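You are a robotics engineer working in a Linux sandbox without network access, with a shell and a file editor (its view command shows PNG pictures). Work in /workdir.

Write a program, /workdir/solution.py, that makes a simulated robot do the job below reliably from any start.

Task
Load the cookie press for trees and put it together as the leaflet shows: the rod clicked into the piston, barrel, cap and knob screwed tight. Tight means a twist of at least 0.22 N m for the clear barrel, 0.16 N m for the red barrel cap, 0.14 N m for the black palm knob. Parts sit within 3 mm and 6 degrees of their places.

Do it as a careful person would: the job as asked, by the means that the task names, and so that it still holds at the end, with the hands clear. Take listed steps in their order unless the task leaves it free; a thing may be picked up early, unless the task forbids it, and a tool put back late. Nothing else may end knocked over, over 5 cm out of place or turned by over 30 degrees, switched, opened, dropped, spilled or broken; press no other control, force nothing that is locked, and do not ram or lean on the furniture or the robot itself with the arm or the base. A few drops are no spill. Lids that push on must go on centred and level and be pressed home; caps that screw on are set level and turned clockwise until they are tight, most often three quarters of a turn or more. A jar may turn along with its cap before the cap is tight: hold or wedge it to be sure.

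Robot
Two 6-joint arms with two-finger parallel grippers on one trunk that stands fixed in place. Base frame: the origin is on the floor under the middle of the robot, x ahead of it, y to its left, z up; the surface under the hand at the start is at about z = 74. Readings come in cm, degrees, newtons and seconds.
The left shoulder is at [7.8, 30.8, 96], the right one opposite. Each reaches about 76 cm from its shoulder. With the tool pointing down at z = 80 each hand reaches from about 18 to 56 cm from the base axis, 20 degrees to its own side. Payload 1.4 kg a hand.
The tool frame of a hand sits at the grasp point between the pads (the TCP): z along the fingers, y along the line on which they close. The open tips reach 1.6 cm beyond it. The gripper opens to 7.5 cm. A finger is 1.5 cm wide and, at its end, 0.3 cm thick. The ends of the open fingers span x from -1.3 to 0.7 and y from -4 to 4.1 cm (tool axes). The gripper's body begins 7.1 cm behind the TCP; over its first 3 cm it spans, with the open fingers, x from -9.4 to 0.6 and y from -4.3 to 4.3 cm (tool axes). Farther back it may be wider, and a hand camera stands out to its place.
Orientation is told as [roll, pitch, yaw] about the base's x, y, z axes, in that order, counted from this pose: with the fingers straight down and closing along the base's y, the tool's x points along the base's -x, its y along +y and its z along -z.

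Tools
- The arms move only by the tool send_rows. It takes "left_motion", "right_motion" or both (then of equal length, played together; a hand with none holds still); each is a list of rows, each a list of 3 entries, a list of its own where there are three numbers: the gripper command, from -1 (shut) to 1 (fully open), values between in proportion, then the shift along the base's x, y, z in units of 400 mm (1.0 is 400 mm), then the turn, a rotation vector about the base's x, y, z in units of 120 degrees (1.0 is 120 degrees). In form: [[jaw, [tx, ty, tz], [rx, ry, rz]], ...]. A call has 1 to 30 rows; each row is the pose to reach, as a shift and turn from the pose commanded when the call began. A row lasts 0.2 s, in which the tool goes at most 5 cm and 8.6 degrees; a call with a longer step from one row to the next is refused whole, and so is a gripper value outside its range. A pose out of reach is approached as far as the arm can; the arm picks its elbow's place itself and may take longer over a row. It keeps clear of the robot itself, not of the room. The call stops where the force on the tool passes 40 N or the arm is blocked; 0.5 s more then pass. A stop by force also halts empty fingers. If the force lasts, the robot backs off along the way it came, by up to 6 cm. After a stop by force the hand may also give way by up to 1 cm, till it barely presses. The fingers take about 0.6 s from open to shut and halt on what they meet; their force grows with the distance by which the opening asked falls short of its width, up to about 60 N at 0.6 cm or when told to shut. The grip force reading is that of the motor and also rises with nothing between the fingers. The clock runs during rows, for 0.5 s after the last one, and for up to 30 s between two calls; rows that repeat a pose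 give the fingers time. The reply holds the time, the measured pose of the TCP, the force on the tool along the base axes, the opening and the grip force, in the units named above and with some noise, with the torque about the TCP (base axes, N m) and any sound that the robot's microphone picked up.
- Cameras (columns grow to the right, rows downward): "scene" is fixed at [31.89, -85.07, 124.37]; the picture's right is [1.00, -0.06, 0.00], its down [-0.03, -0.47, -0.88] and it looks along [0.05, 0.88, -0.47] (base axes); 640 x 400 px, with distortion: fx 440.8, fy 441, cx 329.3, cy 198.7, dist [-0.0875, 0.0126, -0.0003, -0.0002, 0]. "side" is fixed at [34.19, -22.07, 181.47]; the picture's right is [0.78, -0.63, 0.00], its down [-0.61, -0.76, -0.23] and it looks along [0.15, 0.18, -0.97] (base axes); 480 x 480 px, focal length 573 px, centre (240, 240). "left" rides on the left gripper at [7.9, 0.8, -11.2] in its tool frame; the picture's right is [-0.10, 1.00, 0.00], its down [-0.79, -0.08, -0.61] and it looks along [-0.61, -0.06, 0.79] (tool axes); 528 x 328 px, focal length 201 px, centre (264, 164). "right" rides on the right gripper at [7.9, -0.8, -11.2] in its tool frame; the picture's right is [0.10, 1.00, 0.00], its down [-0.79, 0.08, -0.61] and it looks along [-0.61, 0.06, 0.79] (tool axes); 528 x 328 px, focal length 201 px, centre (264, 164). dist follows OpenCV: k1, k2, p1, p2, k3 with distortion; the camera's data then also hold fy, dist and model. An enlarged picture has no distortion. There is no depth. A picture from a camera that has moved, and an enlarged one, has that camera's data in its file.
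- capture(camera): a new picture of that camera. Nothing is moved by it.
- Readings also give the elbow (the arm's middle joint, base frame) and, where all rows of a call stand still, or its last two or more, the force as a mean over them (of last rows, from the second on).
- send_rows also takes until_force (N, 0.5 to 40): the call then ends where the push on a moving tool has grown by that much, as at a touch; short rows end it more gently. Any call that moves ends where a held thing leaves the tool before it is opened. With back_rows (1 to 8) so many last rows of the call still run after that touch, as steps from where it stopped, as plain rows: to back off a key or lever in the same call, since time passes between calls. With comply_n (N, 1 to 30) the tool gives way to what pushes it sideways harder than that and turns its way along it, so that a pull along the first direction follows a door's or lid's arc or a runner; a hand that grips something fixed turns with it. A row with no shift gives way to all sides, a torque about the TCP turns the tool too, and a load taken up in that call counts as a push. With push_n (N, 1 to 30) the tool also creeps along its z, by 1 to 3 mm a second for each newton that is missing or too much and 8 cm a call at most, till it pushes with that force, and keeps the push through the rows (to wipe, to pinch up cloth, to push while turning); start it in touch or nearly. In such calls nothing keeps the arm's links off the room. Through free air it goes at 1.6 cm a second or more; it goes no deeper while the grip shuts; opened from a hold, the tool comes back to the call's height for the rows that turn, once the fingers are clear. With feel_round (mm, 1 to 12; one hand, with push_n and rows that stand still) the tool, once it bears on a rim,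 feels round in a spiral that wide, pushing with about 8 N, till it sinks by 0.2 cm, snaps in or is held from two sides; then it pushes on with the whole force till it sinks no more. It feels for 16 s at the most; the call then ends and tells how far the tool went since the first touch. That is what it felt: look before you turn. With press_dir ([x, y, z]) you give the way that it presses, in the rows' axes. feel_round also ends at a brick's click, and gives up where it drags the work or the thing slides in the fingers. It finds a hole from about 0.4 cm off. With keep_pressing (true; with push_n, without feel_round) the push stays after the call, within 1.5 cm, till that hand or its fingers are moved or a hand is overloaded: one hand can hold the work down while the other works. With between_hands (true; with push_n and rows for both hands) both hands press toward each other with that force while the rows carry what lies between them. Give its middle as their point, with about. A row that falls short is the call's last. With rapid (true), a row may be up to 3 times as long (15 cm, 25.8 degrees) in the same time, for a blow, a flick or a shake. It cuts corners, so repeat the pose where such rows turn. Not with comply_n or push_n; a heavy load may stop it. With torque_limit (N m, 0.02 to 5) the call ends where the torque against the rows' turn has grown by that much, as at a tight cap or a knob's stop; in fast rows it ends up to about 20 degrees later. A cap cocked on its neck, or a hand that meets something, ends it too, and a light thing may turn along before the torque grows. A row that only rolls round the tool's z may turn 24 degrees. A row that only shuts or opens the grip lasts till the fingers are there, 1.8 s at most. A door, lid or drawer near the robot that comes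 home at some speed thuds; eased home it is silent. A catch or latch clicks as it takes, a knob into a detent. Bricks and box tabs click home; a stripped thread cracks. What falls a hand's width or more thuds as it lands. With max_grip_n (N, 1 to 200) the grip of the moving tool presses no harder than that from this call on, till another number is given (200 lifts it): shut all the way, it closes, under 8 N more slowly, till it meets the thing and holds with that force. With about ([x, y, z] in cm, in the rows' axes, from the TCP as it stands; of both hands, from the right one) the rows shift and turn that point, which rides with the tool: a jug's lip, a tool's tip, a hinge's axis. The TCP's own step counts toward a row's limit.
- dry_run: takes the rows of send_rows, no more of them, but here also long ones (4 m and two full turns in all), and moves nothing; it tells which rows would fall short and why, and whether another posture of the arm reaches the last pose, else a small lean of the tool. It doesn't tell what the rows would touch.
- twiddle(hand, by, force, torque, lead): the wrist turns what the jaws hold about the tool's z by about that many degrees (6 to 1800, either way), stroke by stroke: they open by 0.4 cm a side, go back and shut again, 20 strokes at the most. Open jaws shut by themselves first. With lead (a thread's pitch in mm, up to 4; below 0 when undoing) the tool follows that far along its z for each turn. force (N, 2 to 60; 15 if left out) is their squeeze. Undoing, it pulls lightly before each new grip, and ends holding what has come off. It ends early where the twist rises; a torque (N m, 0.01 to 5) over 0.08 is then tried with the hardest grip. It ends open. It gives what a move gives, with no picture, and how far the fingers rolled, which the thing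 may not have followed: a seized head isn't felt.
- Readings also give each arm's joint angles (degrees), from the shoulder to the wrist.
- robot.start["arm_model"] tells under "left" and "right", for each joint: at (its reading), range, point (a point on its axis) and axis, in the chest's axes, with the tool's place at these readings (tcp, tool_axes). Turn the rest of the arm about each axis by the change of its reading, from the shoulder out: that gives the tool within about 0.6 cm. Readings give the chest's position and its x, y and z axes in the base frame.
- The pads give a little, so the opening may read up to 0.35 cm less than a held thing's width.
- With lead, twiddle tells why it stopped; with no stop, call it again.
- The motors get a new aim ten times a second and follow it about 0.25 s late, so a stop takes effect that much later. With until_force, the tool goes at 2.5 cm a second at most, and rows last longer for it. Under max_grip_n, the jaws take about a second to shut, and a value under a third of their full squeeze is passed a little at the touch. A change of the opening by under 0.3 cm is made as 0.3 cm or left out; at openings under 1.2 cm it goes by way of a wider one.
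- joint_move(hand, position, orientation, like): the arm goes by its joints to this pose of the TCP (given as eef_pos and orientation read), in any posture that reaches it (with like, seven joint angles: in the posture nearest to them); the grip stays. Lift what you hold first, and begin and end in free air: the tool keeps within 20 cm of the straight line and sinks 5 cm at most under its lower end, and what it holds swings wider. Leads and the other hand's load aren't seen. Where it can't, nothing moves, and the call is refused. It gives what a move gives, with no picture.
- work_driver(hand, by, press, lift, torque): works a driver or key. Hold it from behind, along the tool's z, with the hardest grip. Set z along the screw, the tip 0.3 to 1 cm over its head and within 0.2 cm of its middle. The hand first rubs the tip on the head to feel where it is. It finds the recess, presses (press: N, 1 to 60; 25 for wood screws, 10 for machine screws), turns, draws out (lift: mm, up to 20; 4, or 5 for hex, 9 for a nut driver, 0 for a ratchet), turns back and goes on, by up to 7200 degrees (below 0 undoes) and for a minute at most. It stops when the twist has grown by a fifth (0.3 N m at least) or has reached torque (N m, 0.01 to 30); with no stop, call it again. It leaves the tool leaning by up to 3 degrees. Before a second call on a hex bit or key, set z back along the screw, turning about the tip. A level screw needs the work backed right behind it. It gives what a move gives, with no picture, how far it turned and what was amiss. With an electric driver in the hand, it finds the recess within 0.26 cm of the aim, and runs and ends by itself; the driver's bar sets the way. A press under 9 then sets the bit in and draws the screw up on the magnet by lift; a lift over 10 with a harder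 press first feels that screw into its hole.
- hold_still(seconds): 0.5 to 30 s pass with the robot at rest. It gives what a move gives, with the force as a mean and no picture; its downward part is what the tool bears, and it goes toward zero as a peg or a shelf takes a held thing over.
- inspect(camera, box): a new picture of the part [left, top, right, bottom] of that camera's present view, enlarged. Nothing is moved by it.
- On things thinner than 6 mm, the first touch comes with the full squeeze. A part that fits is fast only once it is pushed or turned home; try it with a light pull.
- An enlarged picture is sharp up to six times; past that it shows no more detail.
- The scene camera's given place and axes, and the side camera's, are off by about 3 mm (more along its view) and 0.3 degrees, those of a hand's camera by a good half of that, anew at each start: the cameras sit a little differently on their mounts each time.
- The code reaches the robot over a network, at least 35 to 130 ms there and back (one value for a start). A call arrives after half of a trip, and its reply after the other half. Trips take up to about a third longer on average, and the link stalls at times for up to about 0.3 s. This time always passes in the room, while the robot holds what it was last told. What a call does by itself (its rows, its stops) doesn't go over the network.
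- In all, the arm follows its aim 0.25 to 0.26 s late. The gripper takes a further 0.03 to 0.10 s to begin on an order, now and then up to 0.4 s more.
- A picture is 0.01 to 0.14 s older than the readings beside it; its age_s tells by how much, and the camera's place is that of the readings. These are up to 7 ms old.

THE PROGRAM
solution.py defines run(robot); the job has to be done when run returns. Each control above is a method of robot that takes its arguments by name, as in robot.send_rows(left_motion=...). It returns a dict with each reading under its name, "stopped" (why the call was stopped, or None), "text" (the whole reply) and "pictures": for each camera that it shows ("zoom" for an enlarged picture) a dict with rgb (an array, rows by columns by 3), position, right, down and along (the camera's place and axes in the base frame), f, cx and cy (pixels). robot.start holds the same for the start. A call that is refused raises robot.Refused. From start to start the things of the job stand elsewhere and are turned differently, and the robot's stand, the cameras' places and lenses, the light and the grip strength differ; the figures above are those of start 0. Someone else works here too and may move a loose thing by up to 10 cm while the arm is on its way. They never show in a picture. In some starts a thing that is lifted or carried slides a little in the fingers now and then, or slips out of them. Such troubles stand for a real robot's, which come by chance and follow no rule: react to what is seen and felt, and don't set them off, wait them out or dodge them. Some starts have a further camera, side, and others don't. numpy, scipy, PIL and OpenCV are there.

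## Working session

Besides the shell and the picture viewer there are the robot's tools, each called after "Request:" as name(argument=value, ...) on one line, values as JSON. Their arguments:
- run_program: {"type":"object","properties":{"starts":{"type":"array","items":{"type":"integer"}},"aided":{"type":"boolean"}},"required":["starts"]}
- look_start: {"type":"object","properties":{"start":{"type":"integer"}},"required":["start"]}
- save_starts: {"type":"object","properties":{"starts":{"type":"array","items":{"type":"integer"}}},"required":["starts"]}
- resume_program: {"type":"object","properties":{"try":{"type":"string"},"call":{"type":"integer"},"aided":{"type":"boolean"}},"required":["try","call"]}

Start 0 reads:
time_s: 0.0
left_eef_pos: [28.93, 42.2, 95.93]
left_orientation: [0.7, -0.2, 0.2]
left_contact_force: [0.0, 0.1, -0.4]
left_wrist_torque: [0.01, 0.0, -0.03]
left_gripper_width: 7.5
left_grasp_force: 0.1
left_joint angles: [-23.8, 5.7, 0.0, 103.3, 70.5, 90.6, -23.6]
left_elbow: [10.19, 31.89, 122.31]
right_eef_pos: [28.57, -17.22, 102.58]
right_orientation: [0.3, 0.1, 0.0]
right_contact_force: [-0.1, 0.1, 0.3]
right_wrist_torque: [0.0, 0.02, 0.01]
right_gripper_width: 7.5
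right_grasp_force: 0.0
right_joint angles: [25.2, 6.6, 0.0, 87.2, 86.2, 89.7, 25.3]
right_elbow: [10.52, -27.9, 122.19]
chest position: [-0.02, 0.0, 96.01]
chest axes: [[1.0, -0.0002, 0.0], [0.0002, 1.0, 0.0], [0.0, 0.0, 1.0]]
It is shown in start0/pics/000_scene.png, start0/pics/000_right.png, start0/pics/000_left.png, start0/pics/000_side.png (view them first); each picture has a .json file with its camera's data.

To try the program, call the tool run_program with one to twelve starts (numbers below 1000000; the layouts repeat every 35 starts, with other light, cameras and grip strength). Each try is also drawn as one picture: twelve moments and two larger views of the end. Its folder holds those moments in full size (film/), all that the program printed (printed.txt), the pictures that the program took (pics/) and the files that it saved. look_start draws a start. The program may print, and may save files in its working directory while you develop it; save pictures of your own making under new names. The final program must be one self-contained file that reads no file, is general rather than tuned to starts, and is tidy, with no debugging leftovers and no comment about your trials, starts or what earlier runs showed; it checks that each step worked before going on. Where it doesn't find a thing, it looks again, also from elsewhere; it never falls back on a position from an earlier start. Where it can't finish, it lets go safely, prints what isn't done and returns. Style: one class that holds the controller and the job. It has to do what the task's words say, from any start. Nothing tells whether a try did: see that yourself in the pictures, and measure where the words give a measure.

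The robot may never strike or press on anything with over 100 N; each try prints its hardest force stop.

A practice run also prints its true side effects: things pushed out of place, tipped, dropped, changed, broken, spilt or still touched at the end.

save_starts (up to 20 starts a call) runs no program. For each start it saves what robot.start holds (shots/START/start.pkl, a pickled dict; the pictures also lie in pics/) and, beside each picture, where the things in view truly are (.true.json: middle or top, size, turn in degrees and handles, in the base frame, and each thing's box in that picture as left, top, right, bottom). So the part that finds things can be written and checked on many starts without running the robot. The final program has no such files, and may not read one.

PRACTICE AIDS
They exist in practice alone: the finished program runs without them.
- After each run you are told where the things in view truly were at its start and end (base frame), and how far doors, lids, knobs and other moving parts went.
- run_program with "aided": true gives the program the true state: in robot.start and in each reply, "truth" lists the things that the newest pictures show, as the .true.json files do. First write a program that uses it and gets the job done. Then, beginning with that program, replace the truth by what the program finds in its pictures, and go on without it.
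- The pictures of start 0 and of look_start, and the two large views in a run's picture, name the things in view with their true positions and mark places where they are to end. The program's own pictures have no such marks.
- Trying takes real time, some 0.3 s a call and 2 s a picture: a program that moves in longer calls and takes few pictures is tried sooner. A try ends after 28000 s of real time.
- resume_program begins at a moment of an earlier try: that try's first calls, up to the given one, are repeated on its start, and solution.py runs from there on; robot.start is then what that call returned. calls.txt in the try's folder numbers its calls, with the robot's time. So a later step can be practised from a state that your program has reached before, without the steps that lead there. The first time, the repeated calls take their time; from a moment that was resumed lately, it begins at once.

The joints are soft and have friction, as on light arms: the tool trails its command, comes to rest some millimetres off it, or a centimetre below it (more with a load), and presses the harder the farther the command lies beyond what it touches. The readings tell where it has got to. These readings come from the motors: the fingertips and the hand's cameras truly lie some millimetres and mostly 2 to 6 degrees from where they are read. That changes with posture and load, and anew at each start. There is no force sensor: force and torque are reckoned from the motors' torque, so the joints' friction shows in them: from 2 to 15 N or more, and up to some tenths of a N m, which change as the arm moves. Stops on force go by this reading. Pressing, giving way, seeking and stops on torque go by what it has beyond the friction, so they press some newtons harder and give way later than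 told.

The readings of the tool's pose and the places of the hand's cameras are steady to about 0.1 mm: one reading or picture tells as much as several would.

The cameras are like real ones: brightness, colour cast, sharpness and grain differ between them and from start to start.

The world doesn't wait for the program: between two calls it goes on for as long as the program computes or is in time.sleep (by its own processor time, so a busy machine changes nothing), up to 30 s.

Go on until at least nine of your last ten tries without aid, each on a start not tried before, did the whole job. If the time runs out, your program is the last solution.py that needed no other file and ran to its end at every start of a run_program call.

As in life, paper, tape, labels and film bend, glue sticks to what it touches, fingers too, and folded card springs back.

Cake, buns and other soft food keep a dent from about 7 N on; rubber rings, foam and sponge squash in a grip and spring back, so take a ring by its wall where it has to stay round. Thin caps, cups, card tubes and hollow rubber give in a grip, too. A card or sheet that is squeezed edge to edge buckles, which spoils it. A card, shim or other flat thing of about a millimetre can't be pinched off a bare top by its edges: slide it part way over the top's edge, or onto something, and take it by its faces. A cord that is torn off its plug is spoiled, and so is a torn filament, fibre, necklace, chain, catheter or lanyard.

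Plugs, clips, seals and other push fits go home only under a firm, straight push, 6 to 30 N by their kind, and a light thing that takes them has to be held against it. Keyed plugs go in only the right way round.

```bash
cd /workdir; ls -laR . | head -60; nproc; free -g; python3 -c "import cv2, numpy, scipy; print(cv2.__version__, numpy.__version__, scipy.__version__)"; python3 --version
```

```text
.:
total 16
drwxr-xr-x  4 agent agent 4096 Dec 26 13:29 .
drwxr-xr-x 22 root  root  4096 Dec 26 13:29 ..
drwxr-xr-x  2 agent agent 4096 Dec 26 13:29 pics
drwxr-xr-x  3 agent agent 4096 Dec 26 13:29 start0

./pics:
total 8
drwxr-xr-x 2 agent agent 4096 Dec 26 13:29 .
drwxr-xr-x 4 agent agent 4096 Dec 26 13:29 ..

./start0:
total 12
drwxr-xr-x 3 agent agent 4096 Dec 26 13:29 .
drwxr-xr-x 4 agent agent 4096 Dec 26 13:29 ..
drwxr-xr-x 2 agent agent 4096 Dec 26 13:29 pics

./start0/pics:
total 1196
drwxr-xr-x 2 agent agent   4096 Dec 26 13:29 .
drwxr-xr-x 3 agent agent   4096 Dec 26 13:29 ..
-rw-r--r-- 1 agent agent    197 Jan  1  1970 000_left.json
-rw-r--r-- 1 agent agent 216815 Jan  1  1970 000_left.png
-rw-r--r-- 1 agent agent    196 Jan  1  1970 000_right.json
-rw-r--r-- 1 agent agent 237214 Jan  1  1970 000_right.png
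-rw-r--r-- 1 agent agent    276 Jan  1  1970 000_scene.json
-rw-r--r-- 1 agent agent 386917 Jan  1  1970 000_scene.png
-rw-r--r-- 1 agent agent    195 Jan  1  1970 000_side.json
-rw-r--r-- 1 agent agent 353153 Jan  1  1970 000_side.png
2
               total        used        free      shared  buff/cache   available
Mem:               3           0           3           0           0           3
Swap:              0           0           0
4.12.0 2.3.5 1.16.1
Python 3.13.15
```

View /workdir/start0/pics/000_scene.png

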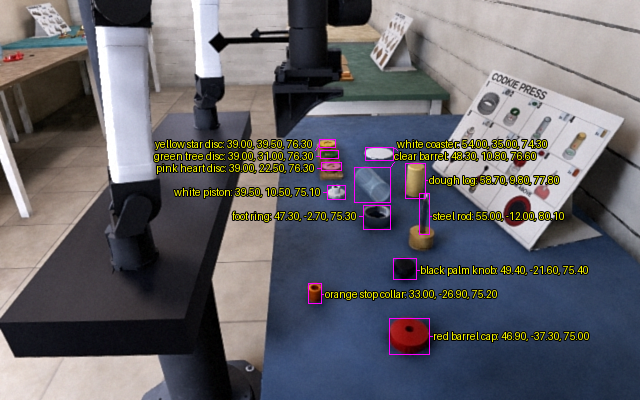

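View /workdir/start0/pics/000_right.png

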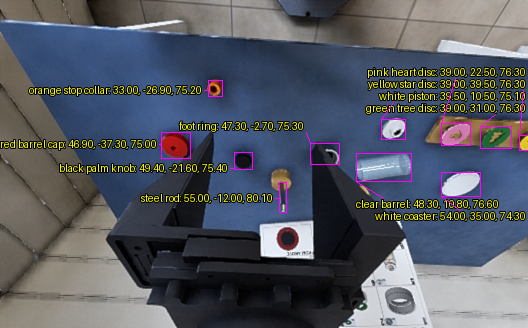

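View /workdir/start0/pics/000_left.png

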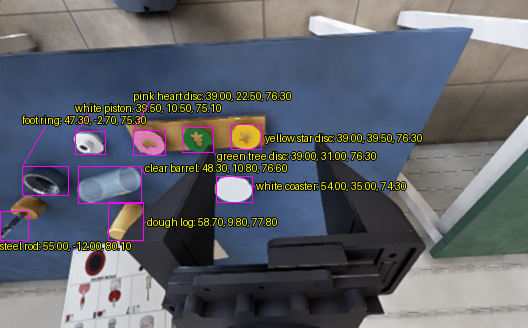

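View /workdir/start0/pics/000_side.png

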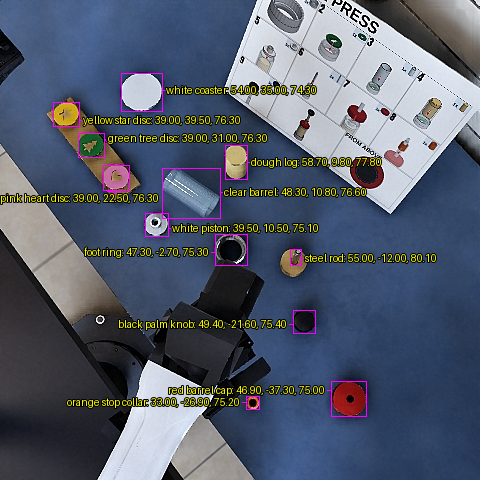

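```bash
cd /workdir; cat start0/pics/*.json; cat > solution.py <<'E'
import numpy as np
from PIL import Image
def run(robot):
    s=robot.start
    for k,v in s.items():
        if k!='pictures': print(k, v)
    for k,v in s['pictures'].items():
        print(k,{a:b for a,b in v.items() if a!='rgb'})
    print(dir(robot))
    for cam,box in [('side',[220,0,480,220]),('side',[230,0,360,100]),('side',[340,20,480,140]),('side',[220,60,340,160]),('side',[300,100,440,220]),('scene',[430,60,630,260]),('scene',[460,70,560,170]),('scene',[530,90,630,190]),('scene',[430,130,530,230]),('scene',[490,150,590,250]),('scene',[300,130,450,260]),('scene',[290,240,440,370]),('side',[40,70,260,270]),('side',[200,220,380,420])]:
        r=robot.inspect(camera=cam,box=box)
        print(r['text'])
        print({a:b for a,b in r['pictures']['zoom'].items() if a!='rgb'}, r['pictures']['zoom']['rgb'].shape)
E
```

```text
{"position": [21.11, 42.79, 107.15], "right": [0.0946, 0.9954, 0.0116], "down": [0.7854, -0.0818, 0.6135], "along": [0.6117, -0.0489, -0.7895], "f": 201.4, "cx": 264.0, "cy": 164.0, "age_s": 0.042}{"position": [20.68, -17.96, 113.84], "right": [-0.0969, 0.9953, 0.0033], "down": [0.7885, 0.0746, 0.6105], "along": [0.6074, 0.0618, -0.792], "f": 201.4, "cx": 264.0, "cy": 164.0, "age_s": 0.018}{"position": [31.89, -85.07, 124.37], "right": [0.9981, -0.0614, 0.0], "down": [-0.029, -0.4718, -0.8812], "along": [0.0541, 0.8796, -0.4727], "f": 440.8, "cx": 329.3, "cy": 198.7, "fy": 441.0, "dist": [-0.0875, 0.0126, -0.0003, -0.0002, 0], "model": "radial", "age_s": 0.038}{"position": [34.19, -22.07, 181.47], "right": [0.7793, -0.6267, 0.0], "down": [-0.6096, -0.758, -0.232], "along": [0.1454, 0.1808, -0.9727], "f": 572.9, "cx": 240.0, "cy": 240.0, "age_s": 0.015}
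```

Request:
run_program(starts=[0], aided=true)

```text
start 0: the program ran to its end; ended at 1 s after 14 calls; force stops 0; side effects: none; picture: runs/001_start0/film.png
truly, at the start (base frame, cm): foot ring middle [47.3, -2.7, 75.3], turned -17.0 degrees; green tree disc middle [39.0, 31.0, 76.3], turned -90.0 degrees; dough log middle [58.7, 9.8, 77.8], turned 96.0 degrees; white piston middle [39.5, 10.5, 75.1], turned 33.0 degrees; orange stop collar middle [33.0, -26.9, 75.2], turned 61.0 degrees; clear barrel middle [48.3, 10.8, 76.6], turned 106.0 degrees; steel rod middle [55.0, -12.0, 80.1], turned -90.0 degrees; red barrel cap middle [46.9, -37.3, 75.0], turned -166.0 degrees; black palm knob middle [49.4, -21.6, 75.4], turned 46.0 degrees; yellow star disc middle [39.0, 39.5, 76.3], turned -90.0 degrees; pink heart disc middle [39.0, 22.5, 76.3], turned -90.0 degrees; white coaster middle [54.0, 35.0, 74.3], turned -90.0 degrees
truly, at the end (base frame, cm): foot ring middle [47.3, -2.7, 75.3], turned -17.0 degrees; green tree disc middle [39.0, 31.0, 76.3], turned -90.0 degrees; dough log middle [58.7, 9.8, 77.8], turned 96.0 degrees; white piston middle [39.5, 10.5, 75.1], turned 33.0 degrees; orange stop collar middle [33.0, -26.9, 75.2], turned 61.0 degrees; clear barrel middle [48.3, 10.8, 76.6], turned 106.0 degrees; steel rod middle [55.0, -12.0, 80.1], turned -90.0 degrees; red barrel cap middle [46.9, -37.3, 75.0], turned -166.0 degrees; black palm knob middle [49.4, -21.6, 75.4], turned 46.0 degrees; yellow star disc middle [39.0, 39.5, 76.3], turned -90.0 degrees; pink heart disc middle [39.0, 22.5, 76.3], turned -90.0 degrees; white coaster middle [54.0, 35.0, 74.3], turned -90.0 degrees
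 , -0.4718, -0.8812]), 'along': array([ 0.0541,  0.8796, -0.4727]), 'f': 833.5, 'cx': -29.5, 'cy': 275.5, 'age_s': 0.029} (397, 640, 3)
3.82 times; it has an f, cx and cy of its own
{'position': array([ 31.89, -85.07, 124.37]), 'right': array([ 0.9981, -0.0614,  0.    ]), 'down': array([-0.029 , -0.4718, -0.8812]), 'along': array([ 0.0541,  0.8796, -0.4727]), 'f': 1684.7, 'cx': -387.3, 'cy': 507.3, 'age_s': 0.032} (397, 640, 3)
3.78 times; it has an f, cx and cy of its own
{'position': array([ 31.89, -85.07, 124.37]), 'right': array([ 0.9981, -0.0614,  0.    ]), 'down': array([-0.029 , -0.4718, -0.8812]), 'along': array([ 0.0541,  0.8796, -0.4727]), 'f': 1664.9, 'cx': -661.9, 'cy': 430.1, 'age_s': 0.045} (397, 640, 3)
3.89 times; it has an f, cx and cy of its own
{'position': array([ 31.89, -85.07, 124.37]), 'right': array([ 0.9981, -0.0614,  0.    ]), 'down': array([-0.029 , -0.4718, -0.8812]), 'along': array([ 0.0541,  0.8796, -0.4727]), 'f': 1714.0, 'cx': -275.1, 'cy': 272.5, 'age_s': 0.025} (397, 640, 3)
3.84 times; it has an f, cx and cy of its own
{'position': array([ 31.89, -85.07, 124.37]), 'right': array([ 0.9981, -0.0614,  0.    ]), 'down': array([-0.029 , -0.4718, -0.8812]), 'along': array([ 0.0541,  0.8796, -0.4727]), 'f': 1693.4, 'cx': -509.9, 'cy': 193.0, 'age_s': 0.048} (397, 640, 3)
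3.03 times; it has an f, cx and cy of its own
{'position': array([ 31.89, -85.07, 124.37]), 'right': array([ 0.9981, -0.0614,  0.    ]), 'down': array([-0.029 , -0.4718, -0.8812]), 'along': array([ 0.0541,  0.8796, -0.4727]), 'f': 1335.3, 'cx': 180.0, 'cy': 209.6, 'age_s': 0.028} (397, 640, 3)
2.98 times; it has an f, cx and cy of its own
{'position': array([ 31.89, -85.07, 124.37]), 'right': array([ 0.9981, -0.0614,  0.    ]), 'down': array([-0.029 , -0.4718, -0.8812]), 'along': array([ 0.0541,  0.8796, -0.4727]), 'f': 1312.2, 'cx': 211.2, 'cy': -123.1, 'age_s': 0.041} (397, 640, 3)
2.18 times; it has an f, cx and cy of its own
{'position': array([ 34.19, -22.07, 181.47]), 'right': array([ 0.7793, -0.6267,  0.    ]), 'down': array([-0.6096, -0.758 , -0.232 ]), 'along': array([ 0.1454,  0.1808, -0.9727]), 'f': 1250.0, 'cx': 436.4, 'cy': 392.7, 'age_s': 0.031} (480, 480, 3)
2.40 times; it has an f, cx and cy of its own
{'position': array([ 34.19, -22.07, 181.47]), 'right': array([ 0.7793, -0.6267,  0.    ]), 'down': array([-0.6096, -0.758 , -0.232 ]), 'along': array([ 0.1454,  0.1808, -0.9727]), 'f': 1375.0, 'cx': 120.0, 'cy': 48.0, 'age_s': 0.034} (480, 480, 3)
```

Request:
save_starts(starts=[0,1,2,3,4,5,6,7,8,9,10,11,12,13,14,15,16,17,18,19])

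```text
shots/0: start.pkl, pics/000_scene.true.json, pics/000_right.true.json, pics/000_left.true.json, pics/000_side.true.json
shots/1: start.pkl, pics/000_scene.true.json, pics/000_right.true.json, pics/000_left.true.json, pics/000_side.true.json
shots/2: start.pkl, pics/000_scene.true.json, pics/000_right.true.json, pics/000_left.true.json, pics/000_side.true.json
shots/3: start.pkl, pics/000_scene.true.json, pics/000_right.true.json, pics/000_left.true.json, pics/000_side.true.json
shots/4: start.pkl, pics/000_scene.true.json, pics/000_right.true.json, pics/000_left.true.json, pics/000_side.true.json
shots/5: start.pkl, pics/000_scene.true.json, pics/000_right.true.json, pics/000_left.true.json, pics/000_side.true.json
shots/6: start.pkl, pics/000_scene.true.json, pics/000_right.true.json, pics/000_left.true.json, pics/000_side.true.json
shots/7: start.pkl, pics/000_scene.true.json, pics/000_right.true.json, pics/000_left.true.json, pics/000_side.true.json
shots/8: start.pkl, pics/000_scene.true.json, pics/000_right.true.json, pics/000_left.true.json, pics/000_side.true.json
shots/9: start.pkl, pics/000_scene.true.json, pics/000_right.true.json, pics/000_left.true.json, pics/000_side.true.json
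shots/10: start.pkl, pics/000_scene.true.json, pics/000_right.true.json, pics/000_left.true.json, pics/000_side.true.json
shots/11: start.pkl, pics/000_scene.true.json, pics/000_right.true.json, pics/000_left.true.json, pics/000_side.true.json
shots/12: start.pkl, pics/000_scene.true.json, pics/000_right.true.json, pics/000_left.true.json, pics/000_side.true.json
shots/13: start.pkl, pics/000_scene.true.json, pics/000_right.true.json, pics/000_left.true.json, pics/000_side.true.json
shots/14: start.pkl, pics/000_scene.true.json, pics/000_right.true.json, pics/000_left.true.json, pics/000_side.true.json
shots/15: start.pkl, pics/000_scene.true.json, pics/000_right.true.json, pics/000_left.true.json, pics/000_side.true.json
shots/16: start.pkl, pics/000_scene.true.json, pics/000_right.true.json, pics/000_left.true.json, pics/000_side.true.json
shots/17: start.pkl, pics/000_scene.true.json, pics/000_right.true.json, pics/000_left.true.json, pics/000_side.true.json
shots/18: start.pkl, pics/000_scene.true.json, pics/000_right.true.json, pics/000_left.true.json, pics/000_side.true.json
shots/19: start.pkl, pics/000_scene.true.json, pics/000_right.true.json, pics/000_left.true.json, pics/000_side.true.json
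```

```bash
cd /workdir; ls runs/001_start0 runs/001_start0/pics; head -c 7000 runs/001_start0/printed.txt; cat shots/0/pics/000_scene.true.json; ls shots/0/pics
```

```text
runs/001_start0:
calls.txt
film
film.png
pics
printed.txt
solution.py

runs/001_start0/pics:
000_left.json
000_left.png
000_right.json
000_right.png
000_scene.json
000_scene.png
000_side.json
000_side.png
001_zoom.json
001_zoom.png
002_zoom.json
002_zoom.png
003_zoom.json
003_zoom.png
004_zoom.json
004_zoom.png
005_zoom.json
005_zoom.png
006_zoom.json
006_zoom.png
007_zoom.json
007_zoom.png
008_zoom.json
008_zoom.png
009_zoom.json
009_zoom.png
010_zoom.json
010_zoom.png
011_zoom.json
011_zoom.png
012_zoom.json
012_zoom.png
013_zoom.json
013_zoom.png
014_zoom.json
014_zoom.png
stopped None
text time_s: 0.0
left_eef_pos: [28.93, 42.2, 95.93]
left_orientation: [0.7, -0.2, 0.2]
left_contact_force: [0.0, 0.1, -0.4]
left_wrist_torque: [0.01, 0.0, -0.03]
left_gripper_width: 7.5
left_grasp_force: 0.1
left_joint angles: [-23.8, 5.7, 0.0, 103.3, 70.5, 90.6, -23.6]
left_elbow: [10.19, 31.89, 122.31]
right_eef_pos: [28.57, -17.22, 102.58]
right_orientation: [0.3, 0.1, 0.0]
right_contact_force: [-0.1, 0.1, 0.3]
right_wrist_torque: [0.0, 0.02, 0.01]
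right_gripper_width: 7.5
right_grasp_force: 0.0
right_joint angles: [25.2, 6.6, 0.0, 87.2, 86.2, 89.7, 25.3]
right_elbow: [10.52, -27.9, 122.19]
chest position: [-0.02, 0.0, 96.01]
chest axes: [[1.0, -0.0002, 0.0], [0.0002, 1.0, 0.0], [0.0, 0.0, 1.0]]
time_s 0.0
left_eef_pos [28.93, 42.2, 95.93]
left_orientation [0.7, -0.2, 0.2]
left_contact_force [0.0, 0.1, -0.4]
left_wrist_torque [0.01, 0.0, -0.03]
left_gripper_width 7.5
left_grasp_force 0.1
left_joint angles [-23.8, 5.7, 0.0, 103.3, 70.5, 90.6, -23.6]
left_elbow [10.19, 31.89, 122.31]
right_eef_pos [28.57, -17.22, 102.58]
right_orientation [0.3, 0.1, 0.0]
right_contact_force [-0.1, 0.1, 0.3]
right_wrist_torque [0.0, 0.02, 0.01]
right_gripper_width 7.5
right_grasp_force 0.0
right_joint angles [25.2, 6.6, 0.0, 87.2, 86.2, 89.7, 25.3]
right_elbow [10.52, -27.9, 122.19]
chest position [-0.02, 0.0, 96.01]
chest axes [[1.0, -0.0002, 0.0], [0.0002, 1.0, 0.0], [0.0, 0.0, 1.0]]
truth [{'name': 'foot ring', 'centre': [47.3, -2.7, 75.3], 'size': [6.0, 6.0, 2.6], 'yaw': -17.0, 'tilt': 0, 'foot_top_z': [74.0, 76.6]}, {'name': 'green tree disc', 'centre': [39.0, 31.0, 76.3], 'size': [5.1, 5.1, 0.3], 'yaw': -90.0, 'tilt': 0, 'foot_top_z': [76.2, 76.5]}, {'name': 'dough log', 'centre': [58.7, 9.8, 77.8], 'size': [4.2, 4.2, 7.6], 'yaw': 96.0, 'tilt': 0, 'foot_top_z': [74.0, 81.6]}, {'name': 'white piston', 'centre': [39.5, 10.5, 75.1], 'size': [4.5, 4.5, 2.2], 'yaw': 33.0, 'tilt': 0, 'foot_top_z': [74.0, 76.2]}, {'name': 'orange stop collar', 'centre': [33.0, -26.9, 75.2], 'size': [2.2, 2.2, 2.4], 'yaw': 61.0, 'tilt': 0, 'foot_top_z': [74.0, 76.4]}, {'name': 'clear barrel', 'centre': [48.3, 10.8, 76.6], 'size': [5.1, 5.1, 10.0], 'yaw': 106.0, 'tilt': 90, 'foot_top_z': [74.0, 79.1]}, {'name': 'steel rod', 'centre': [55.0, -12.0, 80.1],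 'size': [1.2, 1.2, 11.0], 'yaw': -90.0, 'tilt': 0, 'foot_top_z': [74.6, 85.6]}, {'name': 'red barrel cap', 'centre': [46.9, -37.3, 75.0], 'size': [6.0, 6.0, 2.1], 'yaw': -166.0, 'tilt': 0, 'foot_top_z': [74.0, 76.1]}, {'name': 'black palm knob', 'centre': [49.4, -21.6, 75.4], 'size': [4.2, 4.2, 2.9], 'yaw': 46.0, 'tilt': 0, 'foot_top_z': [74.0, 76.9]}, {'name': 'yellow star disc', 'centre': [39.0, 39.5, 76.3], 'size': [5.1, 5.1, 0.3], 'yaw': -90.0, 'tilt': 0, 'foot_top_z': [76.2, 76.5]}, {'name': 'pink heart disc', 'centre': [39.0, 22.5, 76.3], 'size': [5.1, 5.1, 0.3], 'yaw': -90.0, 'tilt': 0, 'foot_top_z': [76.2, 76.5]}, {'name': 'white coaster', 'centre': [54.0, 35.0, 74.3], 'size': [8.4, 8.4, 0.7], 'yaw': -90.0, 'tilt': 0, 'foot_top_z': [74.0, 74.7]}]
arm_model {'left': {'at': [-23.76, 5.7, 0.0, 103.29, 70.54, 90.58, -23.58], 'range': [[-148.0, 173.0], [-88.0, 118.0], [0.0, 0.0], [2.0, 175.0], [-88.0, 88.0], [2.0, 178.0], [-118.0, 118.0]], 'point': [[6.0, 30.0, -4.09], [7.83, 30.8, 0.0], [7.83, 30.8, 0.0], [10.23, 31.86, 26.27], [33.22, 41.98, 23.97], [36.89, 43.6, 16.6], [33.29, 42.05, 13.04]], 'axis': [[0.0, 0.0, -1.0], [-0.4028, 0.9153, 0.0], [0.0, 0.0, 0.0], [-0.4028, 0.9153, 0.0], [-0.4028, 0.9153, 0.0], [0.9152, 0.4028, 0.0082], [-0.0034, -0.0126, 0.9999]], 'slides': [False, False, False, False, False, False, False], 'tcp': [28.93, 42.2, -0.07], 'tool_axes': [[-1.0, -0.003, -0.0035], [-0.0031, 0.9999, 0.0125], [0.0034, 0.0126, -0.9999]]}, 'right': {'at': [25.25, 6.56, 0.0, 87.19, 86.23, 89.73, 25.28], 'range': [[-148.0, 173.0], [-88.0, 118.0], [0.0, 0.0], [2.0, 175.0], [-88.0, 88.0], [2.0, 178.0], [-118.0, 118.0]], 'point': [[6.0, -30.0, -4.09], [7.81, -29.14, 0.0], [7.81, -29.14, 0.0], [10.53, -27.86, 26.23], [33.0, -17.26, 30.61], [36.58, -15.58, 23.22], [33.0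, -17.25, 19.68]], 'axis': [[0.0, 0.0, 1.0], [-0.4265, 0.9045, 0.0], [0.0, 0.0, 0.0], [-0.4265, 0.9045, 0.0], [-0.4265, 0.9045, 0.0], [-0.9045, -0.4265, -0.0005], [-0.0016, 0.0044, -1.0]], 'slides': [False, False, False, False, False, False, False], 'tcp': [28.58, -17.19, 6.59], 'tool_axes': [[-1.0, 0.0005, 0.0016], [0.0005, 1.0, 0.0044], [-0.0016, 0.0044, -1.0]]}}
scene {'position': array([ 31.89, -85.07, 124.37]), 'right': array([ 0.9981, -0.0614,  0.    ]), 'down': array([-0.029 , -0.4718, -0.8812]), 'along': array([ 0.0541,  0.8796, -0.4727]), 'f': 440.8, 'cx': 329.3, 'cy': 198.7, 'fy': 441.0, 'dist': array([-0.0875,  0.0126, -0.0003, -0.0002,  0.    ]), 'model': 'radial', 'age_s': 0.038}
right {'position': array([ 20.68, -17.96, 113.84]), 'right': array([-0.0969,  0.9953,  0.0033]), 'down': array([0.7885, 0.0746, 0.6105]), 'along': array([ 0.6074,  0.0618, -0.792 ]), 'f': 201.4, 'cx': 264.0, 'cy': 164.0, 'age_s': 0.018}
left {'position': array([ 21.11,  42.79, 107.15]), 'right': array([0.0946, 0.9954, 0.0116]), 'down': array([ 0.7854, -0.0818,  0.6135]), 'along': array([ 0.6117, -0.0489, -0.7895]), 'f': 201.4, 'cx': 264.0, 'cy': 164.0, 'age_s': 0.042}
side {'position': array([ 34.19, -22.07, 181.47]), 'right': array([ 0.7793, -0.6267,  0.    ]), 'down': array([-0.6096, -0.758 , -0.232 ]), 'along': array([ 0.1454,  0.1808, -0.9727]), 'f': 572.9, 'cx': 240.0, 'cy': 240.0, 'age_s': 0.015}
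['Refused', '__class__', '__delattr__', '__dict__', '__dir__', '__doc__', '__eq__', '__firstlineno__', '__format__', '__ge__', '__getattr__', '__getattribute__', '__getstate__', '__gt__', '__hash__', '__init__', '__init_subclass__', '__le__', '__lt__', '__module__', '__ne__', '__new__', '__reduce__', '__reduce_ex__', '__repr__', '__setattr__', '__sizeof__', '__static_attributes__', '__str__', '__subclasshook__', '__weakref__', '_answer', '_n', 'start']
1.85 times; it has an f, cx and cy of its own
{'position': array([ 34.19, -22.07, 181.47]), 'right': array([ 0.7793, -0.6267,  0.    ]), 'down': array([-0.6096, -0.758 , -0.232 ]), 'along': array([ 0.1454,  0.1808, -0.9727]), 'f': 1057.7, 'cx': 36.9, 'cy': 443.1, 'age_s': 0.018} (480, 480, 3)
3.69 times; it has an f, cx and cy of its own
{'position': array([ 34.19, -22.07, 181.47]), 'right': array([ 0.7793, -0.6267,  0.    ]), 'down': array([-0.6096, -0.758 , -0.232 ]), 'along': array([ 0.1454,  0.1808, -0.9727]), 'f': 2115.5, 'cx': 36.9, 'cy': 886.2, 'age_s': 0.031} (480, 480, 3)
3.43 times; it has an f, cx and cy of its own
{'position': array([ 34.19, -22.07, 181.47]), 'right': array([ 0.7793, -0.6267,  0.    ]), 'down': array([-0.6096, -0.758 , -0.232 ]), 'along': array([ 0.1454,  0.1808, -0.9727]), 'f': 1964.4, 'cx': -342.9, 'cy': 788.6, 'age_s': 0.021} (480, 480, 3)
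4.00 times; it has an f, cx and cy of its own
{'position': array([ 34.19, -22.07, 181.47]), 'right': array([ 0.7793, -0.6267,  0.    ]), 'down': array([-0.6096, -0.758 , -0.{"time_s": 0.0, "things": [{"name": "foot ring", "centre": [47.3, -2.7, 75.3], "size": [6.0, 6.0, 2.6], "yaw": -17.0, "tilt": 0, "foot_top_z": [74.0, 76.6], "box": [363, 205, 390, 229]}, {"name": "green tree disc", "centre": [39.0, 31.0, 76.3], "size": [5.1, 5.1, 0.3], "yaw": -90.0, "tilt": 0, "foot_top_z": [76.2, 76.5], "box": [320, 150, 338, 158]}, {"name": "dough log", "centre": [58.7, 9.8, 77.8], "size": [4.2, 4.2, 7.6], "yaw": 96.0, "tilt": 0, "foot_top_z": [74.0, 81.6], "box": [405, 163, 425, 198]}, {"name": "white piston", "centre": [39.5, 10.5, 75.1], "size": [4.5, 4.5, 2.2], "yaw": 33.0, "tilt": 0, "foot_top_z": [74.0, 76.2], "box": [327, 185, 345, 199]}, {"name": "orange stop collar", "centre": [33.0, -26.9, 75.2], "size": [2.2, 2.2, 2.4], "yaw": 61.0, "tilt": 0, "foot_top_z": [74.0, 76.4], "box": [308, 283, 321, 303]}, {"name": "clear barrel", "centre": [48.3, 10.8, 76.6], "size": [5.1, 5.1, 10.0], "yaw": 106.0, "tilt": 90, "foot_top_z": [74.0, 79.1], "box": [354, 167, 390, 202]}, {"name": "steel rod", "centre": [55.0, -12.0, 80.1], "size": [1.2, 1.2, 11.0], "yaw": -90.0, "tilt": 0, "foot_top_z": [74.6, 85.6], "box": [419, 193, 429, 234]}, {"name": "red barrel cap", "centre": [46.9, -37.3, 75.0], "size": [6.0, 6.0, 2.1], "yaw": -166.0, "tilt": 0, "foot_top_z": [74.0, 76.1], "box": [389, 318, 429, 354]}, {"name": "black palm knob", "centre": [49.4, -21.6, 75.4], "size": [4.2, 4.2, 2.9], "yaw": 46.0, "tilt": 0, "foot_top_z": [74.0, 76.9], "box": [393, 258, 416, 279]}, {"name": "yellow star disc", "centre": [39.0, 39.5, 76.3], "size": [5.1, 5.1, 0.3], "yaw": -90.0, "tilt": 0, "foot_top_z": [76.2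, 76.5], "box": [319, 139, 335, 147]}, {"name": "pink heart disc", "centre": [39.0, 22.5, 76.3], "size": [5.1, 5.1, 0.3], "yaw": -90.0, "tilt": 0, "foot_top_z": [76.2, 76.5], "box": [321, 162, 341, 170]}, {"name": "white coaster", "centre": [54.0, 35.0, 74.3], "size": [8.4, 8.4, 0.7], "yaw": -90.0, "tilt": 0, "foot_top_z": [74.0, 74.7], "box": [365, 147, 393, 160]}]}000_left.json
000_left.png
000_left.true.json
000_right.json
000_right.png
000_right.true.json
000_scene.json
000_scene.png
000_scene.true.json
000_side.json
000_side.png
000_side.true.json
```

```bash
cd /workdir; cat > mont.py <<'E'
import sys
from PIL import Image, ImageDraw
def mont(files,out,cols=2,scale=1.0,label=True):
    ims=[Image.open(f).convert('RGB') for f in files]
    ims=[i.resize((int(i.width*scale),int(i.height*scale)),Image.LANCZOS) for i in ims]
    w=max(i.width for i in ims);h=max(i.height for i in ims)
    rows=(len(ims)+cols-1)//cols
    M=Image.new('RGB',(w*cols,h*rows))
    for k,i in enumerate(ims):
        if label: ImageDraw.Draw(i).text((3,3),'/'.join(files[k].split('/')[-3::2]),fill=(255,255,0))
        M.paste(i,((k%cols)*w,(k//cols)*h))
    M.save(out)
if __name__=='__main__':
    mont(sys.argv[4:],sys.argv[1],int(sys.argv[2]),float(sys.argv[3]))
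E
mkdir -p v; P=runs/001_start0/pics; python3 mont.py v/a.png 2 1.5 $P/002_zoom.png $P/003_zoom.png $P/004_zoom.png $P/005_zoom.png;  python3 mont.py v/b.png 2 1.3 $P/007_zoom.png $P/008_zoom.png $P/009_zoom.png $P/010_zoom.png; python3 mont.py v/c.png 2 1.3 $P/011_zoom.png $P/012_zoom.png $P/013_zoom.png $P/014_zoom.png; python3 mont.py v/d.png 1 2.5 $P/001_zoom.png
```

```text
(no output)
```

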